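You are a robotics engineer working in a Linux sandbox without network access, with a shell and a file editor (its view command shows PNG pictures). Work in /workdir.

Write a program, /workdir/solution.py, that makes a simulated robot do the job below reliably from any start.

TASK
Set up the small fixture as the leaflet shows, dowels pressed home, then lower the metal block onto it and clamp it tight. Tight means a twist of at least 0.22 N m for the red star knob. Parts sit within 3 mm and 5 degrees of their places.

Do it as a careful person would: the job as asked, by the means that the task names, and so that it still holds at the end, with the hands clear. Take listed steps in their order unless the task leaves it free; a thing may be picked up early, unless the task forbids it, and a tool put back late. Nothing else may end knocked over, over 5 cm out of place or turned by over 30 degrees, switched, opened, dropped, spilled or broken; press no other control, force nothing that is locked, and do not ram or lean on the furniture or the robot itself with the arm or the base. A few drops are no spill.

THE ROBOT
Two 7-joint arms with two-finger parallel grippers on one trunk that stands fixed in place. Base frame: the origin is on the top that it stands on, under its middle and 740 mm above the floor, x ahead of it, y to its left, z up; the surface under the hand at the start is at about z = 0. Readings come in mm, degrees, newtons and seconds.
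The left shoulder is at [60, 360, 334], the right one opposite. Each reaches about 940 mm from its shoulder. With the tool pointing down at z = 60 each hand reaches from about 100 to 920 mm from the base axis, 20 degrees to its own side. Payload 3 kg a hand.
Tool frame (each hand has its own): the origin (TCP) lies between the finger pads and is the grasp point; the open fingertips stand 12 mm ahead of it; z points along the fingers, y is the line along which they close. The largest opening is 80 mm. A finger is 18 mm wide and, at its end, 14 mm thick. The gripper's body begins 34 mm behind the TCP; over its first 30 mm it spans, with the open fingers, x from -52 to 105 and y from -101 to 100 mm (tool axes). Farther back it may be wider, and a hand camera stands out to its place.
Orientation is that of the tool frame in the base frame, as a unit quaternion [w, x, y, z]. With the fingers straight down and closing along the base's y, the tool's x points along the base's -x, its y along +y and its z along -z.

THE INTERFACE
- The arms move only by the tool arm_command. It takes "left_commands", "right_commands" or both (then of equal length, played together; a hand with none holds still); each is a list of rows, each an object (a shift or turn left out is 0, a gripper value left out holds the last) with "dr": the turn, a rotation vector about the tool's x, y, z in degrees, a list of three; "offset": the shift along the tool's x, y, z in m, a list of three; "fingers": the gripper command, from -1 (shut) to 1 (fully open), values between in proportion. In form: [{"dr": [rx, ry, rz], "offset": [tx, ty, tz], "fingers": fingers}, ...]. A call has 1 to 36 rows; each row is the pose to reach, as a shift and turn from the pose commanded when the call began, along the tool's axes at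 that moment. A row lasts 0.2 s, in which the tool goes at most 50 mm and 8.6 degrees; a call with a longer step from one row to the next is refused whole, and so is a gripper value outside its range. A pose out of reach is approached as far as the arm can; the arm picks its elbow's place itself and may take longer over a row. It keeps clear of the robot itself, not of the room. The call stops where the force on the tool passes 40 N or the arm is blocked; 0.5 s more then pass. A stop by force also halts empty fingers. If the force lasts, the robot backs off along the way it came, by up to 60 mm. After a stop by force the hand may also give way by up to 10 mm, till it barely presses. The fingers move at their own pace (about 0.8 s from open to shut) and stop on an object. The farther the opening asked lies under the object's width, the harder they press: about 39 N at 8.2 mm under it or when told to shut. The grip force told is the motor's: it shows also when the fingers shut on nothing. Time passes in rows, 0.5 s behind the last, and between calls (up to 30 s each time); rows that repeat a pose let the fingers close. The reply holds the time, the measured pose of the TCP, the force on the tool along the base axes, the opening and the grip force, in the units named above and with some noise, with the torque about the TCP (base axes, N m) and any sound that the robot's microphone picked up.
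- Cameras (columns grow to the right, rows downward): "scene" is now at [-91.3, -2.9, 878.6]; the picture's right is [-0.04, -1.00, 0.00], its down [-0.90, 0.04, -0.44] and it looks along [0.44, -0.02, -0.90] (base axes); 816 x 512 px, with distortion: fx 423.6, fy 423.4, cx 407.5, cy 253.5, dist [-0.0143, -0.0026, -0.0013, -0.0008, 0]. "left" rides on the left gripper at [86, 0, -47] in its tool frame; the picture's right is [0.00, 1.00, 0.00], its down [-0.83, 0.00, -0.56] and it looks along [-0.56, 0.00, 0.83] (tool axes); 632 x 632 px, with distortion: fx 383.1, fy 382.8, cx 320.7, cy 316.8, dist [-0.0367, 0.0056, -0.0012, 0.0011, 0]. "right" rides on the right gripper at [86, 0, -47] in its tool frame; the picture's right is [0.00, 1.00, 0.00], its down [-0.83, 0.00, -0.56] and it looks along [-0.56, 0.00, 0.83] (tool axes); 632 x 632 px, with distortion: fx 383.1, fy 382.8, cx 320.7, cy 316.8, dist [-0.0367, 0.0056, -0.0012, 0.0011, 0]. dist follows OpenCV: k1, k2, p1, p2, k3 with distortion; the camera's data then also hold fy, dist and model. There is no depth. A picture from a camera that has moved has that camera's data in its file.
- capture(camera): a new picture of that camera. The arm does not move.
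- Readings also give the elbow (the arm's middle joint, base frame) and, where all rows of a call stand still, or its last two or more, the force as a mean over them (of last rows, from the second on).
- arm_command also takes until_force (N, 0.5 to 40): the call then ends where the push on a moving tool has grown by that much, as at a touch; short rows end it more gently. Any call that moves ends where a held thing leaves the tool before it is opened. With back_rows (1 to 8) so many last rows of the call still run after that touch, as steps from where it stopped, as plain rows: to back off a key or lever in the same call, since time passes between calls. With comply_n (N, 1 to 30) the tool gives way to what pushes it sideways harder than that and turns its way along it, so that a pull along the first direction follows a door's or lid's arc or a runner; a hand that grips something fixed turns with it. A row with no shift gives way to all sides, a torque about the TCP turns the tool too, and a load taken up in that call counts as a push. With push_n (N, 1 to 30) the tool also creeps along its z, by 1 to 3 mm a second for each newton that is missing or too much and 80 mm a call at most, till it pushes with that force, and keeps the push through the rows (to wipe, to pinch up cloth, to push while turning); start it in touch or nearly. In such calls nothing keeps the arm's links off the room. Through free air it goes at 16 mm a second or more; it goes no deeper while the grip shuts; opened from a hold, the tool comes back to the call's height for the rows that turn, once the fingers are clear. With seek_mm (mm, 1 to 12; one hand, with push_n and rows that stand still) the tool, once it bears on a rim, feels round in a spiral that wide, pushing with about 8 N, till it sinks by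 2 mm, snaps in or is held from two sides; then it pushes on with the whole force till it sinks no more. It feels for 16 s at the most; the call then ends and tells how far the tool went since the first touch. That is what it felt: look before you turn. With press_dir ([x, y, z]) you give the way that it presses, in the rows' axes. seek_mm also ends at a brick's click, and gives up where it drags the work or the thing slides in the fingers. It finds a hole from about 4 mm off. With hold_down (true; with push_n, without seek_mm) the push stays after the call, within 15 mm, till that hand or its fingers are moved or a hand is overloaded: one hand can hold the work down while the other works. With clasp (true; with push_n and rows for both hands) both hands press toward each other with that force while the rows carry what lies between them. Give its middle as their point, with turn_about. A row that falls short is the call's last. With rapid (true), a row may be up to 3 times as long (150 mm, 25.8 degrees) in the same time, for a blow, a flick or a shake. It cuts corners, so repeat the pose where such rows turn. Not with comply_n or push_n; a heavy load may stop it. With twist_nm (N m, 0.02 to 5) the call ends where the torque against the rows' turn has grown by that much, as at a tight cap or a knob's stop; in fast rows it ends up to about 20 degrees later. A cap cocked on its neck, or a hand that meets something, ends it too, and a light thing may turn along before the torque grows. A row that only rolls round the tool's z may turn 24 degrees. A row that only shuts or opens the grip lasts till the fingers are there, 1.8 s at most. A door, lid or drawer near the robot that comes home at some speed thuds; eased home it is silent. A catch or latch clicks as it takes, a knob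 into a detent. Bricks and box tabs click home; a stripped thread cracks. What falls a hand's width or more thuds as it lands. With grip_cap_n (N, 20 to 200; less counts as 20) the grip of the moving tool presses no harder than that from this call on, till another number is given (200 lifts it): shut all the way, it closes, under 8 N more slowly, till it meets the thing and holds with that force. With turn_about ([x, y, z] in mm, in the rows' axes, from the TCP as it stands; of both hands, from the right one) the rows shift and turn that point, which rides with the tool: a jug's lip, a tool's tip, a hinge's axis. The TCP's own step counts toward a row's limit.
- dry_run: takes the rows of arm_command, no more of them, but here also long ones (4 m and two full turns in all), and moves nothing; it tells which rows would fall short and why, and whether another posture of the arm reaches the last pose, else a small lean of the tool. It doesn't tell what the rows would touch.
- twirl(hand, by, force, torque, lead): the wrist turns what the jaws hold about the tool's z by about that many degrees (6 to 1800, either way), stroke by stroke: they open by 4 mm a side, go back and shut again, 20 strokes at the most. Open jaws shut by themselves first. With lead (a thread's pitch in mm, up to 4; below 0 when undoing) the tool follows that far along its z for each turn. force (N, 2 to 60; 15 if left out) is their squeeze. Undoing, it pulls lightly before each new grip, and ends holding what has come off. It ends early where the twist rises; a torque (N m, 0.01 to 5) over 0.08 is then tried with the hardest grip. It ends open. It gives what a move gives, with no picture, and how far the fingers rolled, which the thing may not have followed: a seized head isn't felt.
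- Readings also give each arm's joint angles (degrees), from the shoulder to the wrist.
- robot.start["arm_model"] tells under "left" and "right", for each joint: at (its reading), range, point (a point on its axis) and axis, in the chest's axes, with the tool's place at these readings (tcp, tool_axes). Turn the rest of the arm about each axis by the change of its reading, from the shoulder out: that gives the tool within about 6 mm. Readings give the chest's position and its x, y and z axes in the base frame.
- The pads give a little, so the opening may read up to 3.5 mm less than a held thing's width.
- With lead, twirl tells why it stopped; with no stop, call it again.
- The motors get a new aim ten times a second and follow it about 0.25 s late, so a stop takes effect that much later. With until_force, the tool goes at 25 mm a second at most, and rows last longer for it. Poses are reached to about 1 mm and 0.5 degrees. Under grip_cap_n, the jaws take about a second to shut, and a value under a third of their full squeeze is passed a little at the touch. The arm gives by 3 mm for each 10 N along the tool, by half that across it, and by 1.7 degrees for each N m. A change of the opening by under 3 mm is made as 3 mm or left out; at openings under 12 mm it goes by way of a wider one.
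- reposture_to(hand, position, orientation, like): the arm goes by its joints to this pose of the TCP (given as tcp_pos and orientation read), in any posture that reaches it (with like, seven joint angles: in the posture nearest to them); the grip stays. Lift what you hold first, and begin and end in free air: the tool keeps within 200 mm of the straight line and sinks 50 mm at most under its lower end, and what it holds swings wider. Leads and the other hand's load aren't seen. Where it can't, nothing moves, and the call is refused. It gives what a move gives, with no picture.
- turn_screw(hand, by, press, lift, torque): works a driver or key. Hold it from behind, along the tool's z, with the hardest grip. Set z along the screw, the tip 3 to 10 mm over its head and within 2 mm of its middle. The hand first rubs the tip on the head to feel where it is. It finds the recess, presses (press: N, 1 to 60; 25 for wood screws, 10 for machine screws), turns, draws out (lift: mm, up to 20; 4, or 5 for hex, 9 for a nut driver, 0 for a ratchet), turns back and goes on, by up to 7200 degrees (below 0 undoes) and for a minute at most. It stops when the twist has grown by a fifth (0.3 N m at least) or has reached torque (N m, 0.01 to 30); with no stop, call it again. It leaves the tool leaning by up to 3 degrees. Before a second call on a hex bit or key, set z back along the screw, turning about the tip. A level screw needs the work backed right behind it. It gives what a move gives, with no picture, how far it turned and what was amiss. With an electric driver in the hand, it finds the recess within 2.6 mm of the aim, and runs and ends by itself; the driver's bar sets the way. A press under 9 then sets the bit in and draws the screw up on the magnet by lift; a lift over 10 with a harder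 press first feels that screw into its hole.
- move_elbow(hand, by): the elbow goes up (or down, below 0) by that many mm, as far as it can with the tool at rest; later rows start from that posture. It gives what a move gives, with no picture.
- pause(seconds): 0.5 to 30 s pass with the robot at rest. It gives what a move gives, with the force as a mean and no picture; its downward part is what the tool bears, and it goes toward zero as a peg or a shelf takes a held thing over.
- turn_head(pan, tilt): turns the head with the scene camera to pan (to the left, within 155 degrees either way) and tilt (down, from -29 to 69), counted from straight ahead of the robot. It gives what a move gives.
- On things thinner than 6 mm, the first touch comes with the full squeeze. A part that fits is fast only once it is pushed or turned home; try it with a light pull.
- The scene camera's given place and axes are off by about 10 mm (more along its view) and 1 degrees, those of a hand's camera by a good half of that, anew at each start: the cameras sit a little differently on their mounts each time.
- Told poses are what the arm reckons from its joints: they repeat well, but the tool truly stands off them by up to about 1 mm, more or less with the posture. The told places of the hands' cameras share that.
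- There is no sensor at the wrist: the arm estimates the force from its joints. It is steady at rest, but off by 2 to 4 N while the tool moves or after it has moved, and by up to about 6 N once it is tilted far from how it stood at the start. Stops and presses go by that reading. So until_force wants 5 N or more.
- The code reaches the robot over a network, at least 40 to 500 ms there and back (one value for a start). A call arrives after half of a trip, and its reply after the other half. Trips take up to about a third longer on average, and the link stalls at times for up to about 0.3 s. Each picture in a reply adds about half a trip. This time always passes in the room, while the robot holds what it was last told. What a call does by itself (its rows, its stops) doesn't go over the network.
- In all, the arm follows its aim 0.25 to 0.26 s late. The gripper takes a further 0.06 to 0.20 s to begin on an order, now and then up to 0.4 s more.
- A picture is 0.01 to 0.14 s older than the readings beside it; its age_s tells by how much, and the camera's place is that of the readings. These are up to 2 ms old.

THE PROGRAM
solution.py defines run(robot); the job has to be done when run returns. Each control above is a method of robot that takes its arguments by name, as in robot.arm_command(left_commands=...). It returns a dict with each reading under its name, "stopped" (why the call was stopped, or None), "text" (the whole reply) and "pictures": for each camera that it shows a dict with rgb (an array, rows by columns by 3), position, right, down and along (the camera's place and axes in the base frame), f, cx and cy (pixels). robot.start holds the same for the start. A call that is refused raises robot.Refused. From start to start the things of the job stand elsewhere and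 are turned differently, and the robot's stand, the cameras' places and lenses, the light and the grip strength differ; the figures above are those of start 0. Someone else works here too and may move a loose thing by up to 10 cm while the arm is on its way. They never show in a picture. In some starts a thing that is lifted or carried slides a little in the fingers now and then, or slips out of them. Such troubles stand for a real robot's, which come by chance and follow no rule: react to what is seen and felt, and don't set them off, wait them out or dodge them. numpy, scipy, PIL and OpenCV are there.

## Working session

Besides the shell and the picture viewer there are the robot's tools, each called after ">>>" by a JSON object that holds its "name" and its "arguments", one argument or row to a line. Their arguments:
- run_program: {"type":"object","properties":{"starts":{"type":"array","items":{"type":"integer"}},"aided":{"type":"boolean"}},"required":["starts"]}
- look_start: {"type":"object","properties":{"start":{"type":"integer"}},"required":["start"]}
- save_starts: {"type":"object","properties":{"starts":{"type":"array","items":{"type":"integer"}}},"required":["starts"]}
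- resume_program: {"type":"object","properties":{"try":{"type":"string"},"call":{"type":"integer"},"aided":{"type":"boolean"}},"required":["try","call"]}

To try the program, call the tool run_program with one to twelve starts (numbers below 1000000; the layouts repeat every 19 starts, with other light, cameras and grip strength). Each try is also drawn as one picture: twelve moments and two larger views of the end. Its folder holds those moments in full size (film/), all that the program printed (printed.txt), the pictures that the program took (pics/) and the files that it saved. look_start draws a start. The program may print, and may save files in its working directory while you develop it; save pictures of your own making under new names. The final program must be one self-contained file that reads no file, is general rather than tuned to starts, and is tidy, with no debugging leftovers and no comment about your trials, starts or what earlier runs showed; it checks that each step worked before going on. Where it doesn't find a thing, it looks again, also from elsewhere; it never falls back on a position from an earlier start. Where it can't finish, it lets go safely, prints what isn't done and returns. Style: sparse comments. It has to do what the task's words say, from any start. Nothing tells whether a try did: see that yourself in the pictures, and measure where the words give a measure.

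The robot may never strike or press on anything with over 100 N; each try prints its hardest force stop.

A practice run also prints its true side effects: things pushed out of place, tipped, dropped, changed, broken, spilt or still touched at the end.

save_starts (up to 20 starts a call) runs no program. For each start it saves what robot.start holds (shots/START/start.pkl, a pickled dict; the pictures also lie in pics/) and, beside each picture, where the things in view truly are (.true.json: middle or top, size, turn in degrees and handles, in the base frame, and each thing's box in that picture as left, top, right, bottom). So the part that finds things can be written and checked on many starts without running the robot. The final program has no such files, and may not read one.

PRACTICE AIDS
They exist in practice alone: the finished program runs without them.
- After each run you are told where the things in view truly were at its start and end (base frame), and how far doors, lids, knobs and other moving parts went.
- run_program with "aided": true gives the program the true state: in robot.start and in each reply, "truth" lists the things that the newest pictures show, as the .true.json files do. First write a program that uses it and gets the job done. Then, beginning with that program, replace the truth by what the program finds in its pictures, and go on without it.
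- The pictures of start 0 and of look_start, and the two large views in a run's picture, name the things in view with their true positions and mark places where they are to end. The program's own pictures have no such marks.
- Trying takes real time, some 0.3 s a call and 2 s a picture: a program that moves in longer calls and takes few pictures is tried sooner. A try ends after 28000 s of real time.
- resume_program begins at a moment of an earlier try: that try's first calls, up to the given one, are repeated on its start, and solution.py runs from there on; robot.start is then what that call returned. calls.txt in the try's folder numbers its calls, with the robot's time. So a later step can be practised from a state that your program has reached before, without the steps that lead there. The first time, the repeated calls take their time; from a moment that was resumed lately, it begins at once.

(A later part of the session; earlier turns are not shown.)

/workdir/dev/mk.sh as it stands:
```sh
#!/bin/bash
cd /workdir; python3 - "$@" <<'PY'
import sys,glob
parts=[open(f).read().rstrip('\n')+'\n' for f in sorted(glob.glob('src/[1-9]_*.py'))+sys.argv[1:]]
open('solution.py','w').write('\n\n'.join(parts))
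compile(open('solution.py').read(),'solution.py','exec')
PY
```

```bash
cd /workdir; grep -E "> (locate|hunt|pick|put_down|carry_off|mount|press|set_right|recover)|PRINT|= \(|fit " runs/054_start2010/log.txt | cut -c1-170 | head -70
```

```text
 > mount thin
  > set_right thin
   > locate thin
    > hunt thin [166.  363.7  10. ] list
     PRINT best False None False q 0.00
     PRINT best True None False q 0.00
     = (None, 0)
    > hunt thin [293.  426.1  10. ] list
     PRINT best False None False q 0.00
     PRINT best True None False q 0.00
     = (None, 0)
    > hunt thin [323.4  15.   70. ] list
     PRINT best False <[299.4  19.    6. ] y-0.0> [-100.    0.    0.] q 0.30
     PRINT best True <[306.4  -1.2  15.9] y-163.6> [-40.9  -5.7  91.1] q 0.35
     = (<[299.4  19.    6. ] y-0.0>, 0.3)
    > hunt thin [389.9 379.7   6. ] list
     PRINT best False <[396.  372.1  14. ] y1.5> [  0.  -0. 100.] q 0.74
     = (<[396.  372.1  14. ] y1.5>, 0.7383177570093458)
   > carry_off thin takewhile
    > pick left thin <[396.  372.1  14. ] y1.5>
     fit thin [-0.   1.2 -0. ] [ 0.   0.  -0.1] q 0.58 at [396.  373.3  14. ]
     fit thin [ 0.4 -0.2 -0. ] [0.  0.  1.9] q 0.95 at [396.4 373.   14. ]
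    > put_down left <[400.9 400.   16.4] y180.0>
   > locate thin
    > hunt thin [399.1 398.8   9.7] list
     PRINT best False <[397.9 396.5   6. ] y-176.2> [-100.    0.   -0.] q 0.61
     PRINT best True <[401.  399.6  14.3] y-135.6> [-5.9 -2.7 99.8] q 0.35
     = (<[397.9 396.5   6. ] y-176.2>, 0.6136363636363636)
   > pick left thin <[398.7 402.4   6. ] y-4.1>
    fit thin [ 0.3 -1.7 -0. ] [ 1.9 -0.   0. ] q 0.56 at [399.1 400.7   6. ]
    fit thin [ 0.4 -0.3  0.1] [-4.8 -0.   0. ] q 0.71 at [399.4 400.4   6.1]
   = (left, <[ 0.  33.  74.5] y-105.0>)
 PRINT Trouble: the left arm was stopped on its way: stopped in row 12 (left hand): the held thing left the tool; the commanded pose is now the measured one
 > recover thin
 > mount thin
  > set_right thin
   > locate thin
    > hunt thin [320.7 267.    6. ] list
     PRINT best False <[319.7 268.2   6. ] y109.3> [-100.   -0.   -0.] q 0.47
     PRINT best True <[318.7 268.5   6.2] y103.9> [-99.9  -4.5   2.1] q 0.63
     = (<[318.7 268.5   6.2] y103.9>, 0.6336633663366337)
   > pick left thin <[319.3 271.2   6. ] y-75.8>
    fit thin [-0.4 -1.2  0. ] [-3.8  0.  -0. ] q 0.56 at [319. 270.   6.]
    fit thin [ 1.  -0.3  0.1] [ 3.6 -0.   0. ] q 0.86 at [319.9 269.7   6.1]
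   = (left, <[ 0.  33.  74.5] y-105.0>)
    fit fixture+plate [1.7 0.1 0.5] [-0.1 -0.7  0.4] q 0.79 at [327.   51.9   0.8]
    fit fixture+plate [1.5 0.5 0.5] [ 0.1 -0.2  0.6] q 0.65 at [326.8  52.4   0.8]
    fit thin [-0.6 -0.  -0.7] [ 1.4 -0.2 -0. ] q 0.98 at [326.2  85.2  77. ]
    fit thin [-0.6 -0.   2.3] [ 1.4 -0.2 -0. ] q 0.98 at [326.2  85.2  77. ]
    fit thin [-0.6 -0.  -3.7] [ 1.4 -0.2 -0. ] q 0.98 at [326.2  85.2  77. ]
    PRINT measure [-0.6 -0.  -0.7]
  > press thin True
 > mount thick
   > carry_off thick generator
    > pick left thick <[227.2  80.2   8. ] y94.0>
     fit thick [-0.3 -0.3 -0. ] [-8.6  0.  -0. ] q 0.43 at [226.9  79.9   8. ]
     fit thick [-0.2 -0.   0. ] [-4. -0. -0.] q 0.42 at [227.1  80.1   8. ]
    > put_down left <[440.  440.   15.1] y-61.0>
   > pick left thick <[442.6 442.2   8. ] y0.4>
    fit thick [ 0.5  0.1 -0. ] [ 1.9  0.  -0. ] q 0.64 at [443.1 442.3   8. ]
    fit thick [0.1 0.3 0.3] [-0.3 -0.   0. ] q 0.78 at [443.2 442.6   8.3]
   = (left, <[  0.  -33.   74.5] y105.0>)
    fit fixture+plate+thin [-1.6 -3.1  0.5] [-0.4  0.6  0.7] q 0.90 at [323.8  48.8   0.7]
    fit fixture+plate+thin [-2.2 -2.7  0.2] [-0.3  0.4  0.9] q 0.76 at [323.1  49.1   0.4]
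    fit thick [ 0.1  1.2 -0.3] [ 0.5 -0.1  0. ] q 0.98 at [323.8  17.7  77.9]
    fit thick [0.1 1.  0.2] [ 0.5 -0.1 -0. ] q 0.65 at [323.8  17.6  75.4]
    fit thick [ 0.1  1.2 -3.3] [ 0.5 -0.1  0. ] q 0.98 at [323.8  17.8  77.9]
    PRINT measure [ 0.1  1.2 -0.3]
  > press thick True
 PRINT Done: the block is clamped.
```

```bash
cd /workdir; dev/mk.sh; cp solution.py dev/final_055.py; grep -n "pickle\|open(\|truth\|DBG" solution.py; python3 -m pyflakes solution.py 2>&1 | head; wc -l solution.py
```

```text
python3.13: No module named pyflakes
1993 solution.py
```

>>> {"name": "run_program", "arguments": {
  "starts": [2013,2014,2015,2016,2017,2018,2019,2020,2021,2022,2023,2024]
}}

```text
start 2013: the program ran to its end; ended at 1193 s after 516 calls; force stops 0; side effects: none; picture: runs/055_start2013/film.png
truly, at the start (base frame, mm): pallet plate middle [254.0, 244.0, 9.0], turned 136.0 degrees; metal block middle [301.0, -301.0, 29.0], turned -138.0 degrees; clamp strap middle [337.0, -166.0, 6.0], turned -147.0 degrees; thin dowel middle [187.0, 65.0, 6.0], turned 0.0 degrees; thick dowel middle [377.0, 187.0, 8.0], turned 28.0 degrees; red star knob middle [257.0, -102.0, 12.0], turned -45.0 degrees; leaflet middle [580.0, 190.0, 133.0], turned -98.0 degrees; dowel holder middle [415.0, 270.0, 8.0], turned -90.0 degrees
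truly, at the end (base frame, mm): pallet plate middle [325.0, 50.0, 59.0], turned -90.0 degrees; metal block middle [325.0, 50.0, 97.0], turned -90.0 degrees; clamp strap middle [380.0, 50.0, 132.0], turned -90.0 degrees; red star knob middle [387.0, 50.0, 150.0], turned -166.0 degrees
Trouble: the knob is no longer where it was
Done: the block is clamped.

start 2014: the program ran to its end; ended at 1107 s after 410 calls; force stops 0; side effects: none; picture: runs/055_start2014/film.png
truly, at the start (base frame, mm): pallet plate middle [294.0, 360.0, 9.0], turned 144.0 degrees; metal block middle [273.0, -206.0, 29.0], turned -56.0 degrees; clamp strap middle [477.0, 22.0, 6.0], turned -171.0 degrees; thin dowel middle [211.0, 139.0, 6.0], turned 12.0 degrees; thick dowel middle [354.0, 168.0, 8.0], turned -37.0 degrees; red star knob middle [366.0, -382.0, 12.0], turned 69.0 degrees; leaflet middle [621.0, -71.0, 133.0], turned -88.0 degrees; dowel holder middle [415.0, 220.0, 8.0], turned -90.0 degrees
truly, at the end (base frame, mm): pallet plate middle [325.0, 0.0, 59.0], turned -90.0 degrees; metal block middle [325.0, -1.0, 97.0], turned -90.0 degrees; clamp strap middle [380.0, 0.0, 132.0], turned -90.0 degrees; red star knob middle [387.0, 0.0, 150.0], turned 56.0 degrees
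Done: the block is clamped.

start 2015: the program ran to its end; ended at 864 s after 367 calls; force stops 0; side effects: none; picture: runs/055_start2015/film.png
truly, at the start (base frame, mm): pallet plate middle [191.0, 181.0, 9.0], turned 170.0 degrees; metal block middle [256.0, -305.0, 29.0], turned 151.0 degrees; clamp strap middle [393.0, -452.0, 6.0], turned 107.0 degrees; thin dowel middle [354.0, 129.0, 6.0], turned 161.0 degrees; thick dowel middle [384.0, 77.0, 8.0], turned -137.0 degrees; red star knob middle [602.0, -300.0, 12.0], turned 88.0 degrees; leaflet middle [587.0, -14.0, 133.0], turned -93.0 degrees
truly, at the end (base frame, mm): pallet plate middle [325.0, -50.0, 59.0], turned -90.0 degrees; metal block middle [325.0, -50.0, 97.0], turned -90.0 degrees; clamp strap middle [380.0, -50.0, 132.0], turned -90.0 degrees; red star knob middle [387.0, -50.0, 150.0], turned -56.0 degrees
Done: the block is clamped.

start 2016: the program ran to its end; ended at 1427 s after 616 calls; force stops 0; side effects: none; picture: runs/055_start2016/film.png
truly, at the start (base frame, mm): pallet plate middle [245.0, 259.0, 9.0], turned 41.0 degrees; metal block middle [147.0, -57.0, 29.0], turned 180.0 degrees; clamp strap middle [179.0, -253.0, 6.0], turned 63.0 degrees; thin dowel middle [301.0, 420.0, 6.0], turned 106.0 degrees; thick dowel middle [168.0, 54.0, 8.0], turned -172.0 degrees; red star knob middle [405.0, -249.0, 12.0], turned 110.0 degrees; leaflet middle [623.0, -6.0, 133.0], turned -88.0 degrees; dowel holder middle [415.0, 270.0, 8.0], turned -90.0 degrees
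truly, at the end (base frame, mm): pallet plate middle [325.0, 50.0, 59.0], turned -90.0 degrees; metal block middle [325.0, 50.0, 97.0], turned -90.0 degrees; clamp strap middle [380.0, 50.0, 132.0], turned -90.0 degrees; red star knob middle [387.0, 50.0, 150.0], turned -99.0 degrees
Trouble: the plate was not lifted
Trouble: the left arm was stopped on its way: stopped in row 6 (left hand): the held thing left the tool; the commanded pose is now the measured one
Trouble: the right arm was stopped on its way: stopped in row 21 (right hand): the held thing left the tool; the commanded pose is now the measured one
Done: the block is clamped.

start 2017: the program ran to its end; ended at 1502 s after 677 calls; force stops 0; side effects: none; picture: runs/055_start2017/film.png
truly, at the start (base frame, mm): pallet plate middle [293.0, 187.0, 9.0], turned 180.0 degrees; metal block middle [339.0, -334.0, 29.0], turned 104.0 degrees; clamp strap middle [231.0, -277.0, 6.0], turned 8.0 degrees; thin dowel middle [220.0, 1.0, 6.0], turned 38.0 degrees; thick dowel middle [315.0, 24.0, 8.0], turned 113.0 degrees; leaflet middle [587.0, -58.0, 133.0], turned -81.0 degrees
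truly, at the end (base frame, mm): pallet plate middle [325.0, -150.0, 59.0], turned -90.0 degrees; metal block middle [324.0, -150.0, 97.0], turned -90.0 degrees; clamp strap middle [380.0, -150.0, 132.0], turned -90.0 degrees; red star knob middle [387.0, -150.0, 150.0], turned 157.0 degrees
Trouble: the plate does not sit in the fingers
Trouble: the fingers met something beside the strap
Trouble: the knob is no longer where it was
Done: the block is clamped.

start 2018: the program ran to its end; ended at 963 s after 408 calls; force stops 0; side effects: none; picture: runs/055_start2018/film.png
truly, at the start (base frame, mm): pallet plate middle [149.0, 163.0, 9.0], turned -87.0 degrees; metal block middle [267.0, -259.0, 29.0], turned -42.0 degrees; clamp strap middle [397.0, -311.0, 6.0], turned 20.0 degrees; thin dowel middle [262.0, 160.0, 6.0], turned 25.0 degrees; thick dowel middle [306.0, 195.0, 8.0], turned 6.0 degrees; red star knob middle [207.0, -114.0, 12.0], turned -63.0 degrees; leaflet middle [553.0, -60.0, 133.0], turned -87.0 degrees; dowel holder middle [365.0, 220.0, 8.0], turned -90.0 degrees
truly, at the end (base frame, mm): pallet plate middle [275.0, 0.0, 59.0], turned -90.0 degrees; metal block middle [275.0, 1.0, 97.0], turned -90.0 degrees; clamp strap middle [330.0, 0.0, 132.0], turned -90.0 degrees; red star knob middle [337.0, 0.0, 150.0], turned -93.0 degrees
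Done: the block is clamped.

start 2019: the program ran to its end; ended at 1145 s after 449 calls; force stops 0; side effects: none; picture: runs/055_start2019/film.png
truly, at the start (base frame, mm): pallet plate middle [377.0, 263.0, 9.0], turned 164.0 degrees; metal block middle [168.0, -106.0, 29.0], turned 160.0 degrees; clamp strap middle [432.0, -319.0, 6.0], turned -139.0 degrees; thin dowel middle [231.0, 18.0, 6.0], turned -175.0 degrees; thick dowel middle [175.0, 56.0, 8.0], turned 23.0 degrees; red star knob middle [459.0, -512.0, 12.0], turned -117.0 degrees; dowel holder middle [415.0, 120.0, 8.0], turned -90.0 degrees; leaflet middle [626.0, -42.0, 133.0], turned -88.0 degrees
truly, at the end (base frame, mm): pallet plate middle [325.0, -100.0, 59.0], turned -90.0 degrees; metal block middle [325.0, -100.0, 97.0], turned -90.0 degrees; clamp strap middle [380.0, -100.0, 132.0], turned -90.0 degrees; red star knob middle [387.0, -100.0, 150.0], turned 20.0 degrees
Trouble: the thin is not between the fingers
Done: the block is clamped.

start 2020: the program ran to its end; ended at 1231 s after 481 calls; force stops 0; side effects: none; picture: runs/055_start2020/film.png
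truly, at the start (base frame, mm): pallet plate middle [76.0, 140.0, 9.0], turned -46.0 degrees; metal block middle [205.0, -197.0, 29.0], turned -11.0 degrees; clamp strap middle [343.0, -392.0, 6.0], turned -141.0 degrees; thin dowel middle [298.0, 193.0, 6.0], turned -25.0 degrees; thick dowel middle [210.0, -104.0, 8.0], turned 30.0 degrees; red star knob middle [375.0, -202.0, 12.0], turned -110.0 degrees; leaflet middle [549.0, -33.0, 133.0], turned -97.0 degrees
truly, at the end (base frame, mm): pallet plate middle [275.0, 0.0, 59.0], turned -90.0 degrees; metal block middle [274.0, 0.0, 97.0], turned -90.0 degrees; clamp strap middle [329.0, 0.0, 132.0], turned -90.0 degrees; red star knob middle [337.0, 0.0, 150.0], turned 52.0 degrees
Done: the block is clamped.

start 2021: the program ran to its end; ended at 928 s after 431 calls; force stops 1, the hardest at 40 N; side effects: none; picture: runs/055_start2021/film.png
truly, at the start (base frame, mm): pallet plate middle [224.0, 247.0, 9.0], turned 134.0 degrees; metal block middle [198.0, -63.0, 29.0], turned 104.0 degrees; clamp strap middle [409.0, -387.0, 6.0], turned -65.0 degrees; thin dowel middle [488.0, 181.0, 6.0], turned 111.0 degrees; thick dowel middle [312.0, 120.0, 8.0], turned 20.0 degrees; red star knob middle [299.0, -225.0, 12.0], turned 30.0 degrees; leaflet middle [584.0, -116.0, 133.0], turned -95.0 degrees; dowel holder middle [415.0, 170.0, 8.0], turned -90.0 degrees
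truly, at the end (base frame, mm): pallet plate middle [325.0, -50.0, 59.0], turned -90.0 degrees; metal block middle [324.0, -50.0, 97.0], turned -90.0 degrees; clamp strap middle [380.0, -50.0, 132.0], turned -90.0 degrees; red star knob middle [387.0, -50.0, 150.0], turned -133.0 degrees
Trouble: the thin is no longer where it was
Done: the block is clamped.

start 2022: the program ran to its end; ended at 1325 s after 571 calls; force stops 0; side effects: none; picture: runs/055_start2022/film.png
truly, at the start (base frame, mm): pallet plate middle [254.0, 324.0, 9.0], turned -164.0 degrees; metal block middle [237.0, -273.0, 29.0], turned 59.0 degrees; clamp strap middle [390.0, -306.0, 6.0], turned -46.0 degrees; thin dowel middle [389.0, 305.0, 6.0], turned -118.0 degrees; thick dowel middle [349.0, 117.0, 8.0], turned 151.0 degrees; red star knob middle [496.0, -272.0, 12.0], turned 96.0 degrees; leaflet middle [631.0, -35.0, 133.0], turned -90.0 degrees; dowel holder middle [415.0, 170.0, 8.0], turned -90.0 degrees
truly, at the end (base frame, mm): pallet plate middle [325.0, -50.0, 59.0], turned -90.0 degrees; metal block middle [325.0, -50.0, 97.0], turned -90.0 degrees; clamp strap middle [380.0, -50.0, 132.0], turned -90.0 degrees; red star knob middle [387.0, -50.0, 150.0], turned 58.0 degrees
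Trouble: the strap was not lifted
Trouble: the strap is no longer where it was
Trouble: the right arm was stopped on its way: stopped in row 11 (right hand): the held thing left the tool; the commanded pose is now the measured one
Done: the block is clamped.

start 2023: the program ran to its end; ended at 912 s after 403 calls; force stops 0; side effects: none; picture: runs/055_start2023/film.png
truly, at the start (base frame, mm): pallet plate middle [124.0, 135.0, 9.0], turned -158.0 degrees; metal block middle [124.0, -136.0, 29.0], turned 171.0 degrees; clamp strap middle [445.0, -322.0, 6.0], turned -162.0 degrees; thin dowel middle [442.0, 173.0, 6.0], turned 157.0 degrees; thick dowel middle [287.0, 338.0, 8.0], turned 83.0 degrees; red star knob middle [264.0, -212.0, 12.0], turned 113.0 degrees; dowel holder middle [415.0, 270.0, 8.0], turned -90.0 degrees; leaflet middle [604.0, 91.0, 133.0], turned -86.0 degrees
truly, at the end (base frame, mm): pallet plate middle [325.0, 50.0, 59.0], turned -90.0 degrees; metal block middle [324.0, 50.0, 97.0], turned -90.0 degrees; clamp strap middle [380.0, 50.0, 132.0], turned -90.0 degrees; red star knob middle [387.0, 50.0, 150.0], turned 33.0 degrees
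Done: the block is clamped.

start 2024: the program ran to its end; ended at 1079 s after 455 calls; force stops 0; side effects: none; picture: runs/055_start2024/film.png
truly, at the start (base frame, mm): pallet plate middle [180.0, 201.0, 9.0], turned 161.0 degrees; metal block middle [83.0, -196.0, 29.0], turned -130.0 degrees; clamp strap middle [344.0, -240.0, 6.0], turned -97.0 degrees; thin dowel middle [312.0, 399.0, 6.0], turned -95.0 degrees; thick dowel middle [295.0, 190.0, 8.0], turned 59.0 degrees; red star knob middle [444.0, -191.0, 12.0], turned -41.0 degrees; leaflet middle [515.0, 89.0, 133.0], turned -90.0 degrees; dowel holder middle [365.0, 220.0, 8.0], turned -90.0 degrees
truly, at the end (base frame, mm): pallet plate middle [275.0, 0.0, 59.0], turned -90.0 degrees; metal block middle [275.0, -1.0, 97.0], turned -90.0 degrees; clamp strap middle [330.0, 0.0, 132.0], turned 90.0 degrees; red star knob middle [337.0, 0.0, 150.0], turned -163.0 degrees
Trouble: the strap was not lifted
Trouble: the left arm was stopped on its way: stopped in row 12 (left hand): the held thing left the tool; the commanded pose is now the measured one
Done: the block is clamped.
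```

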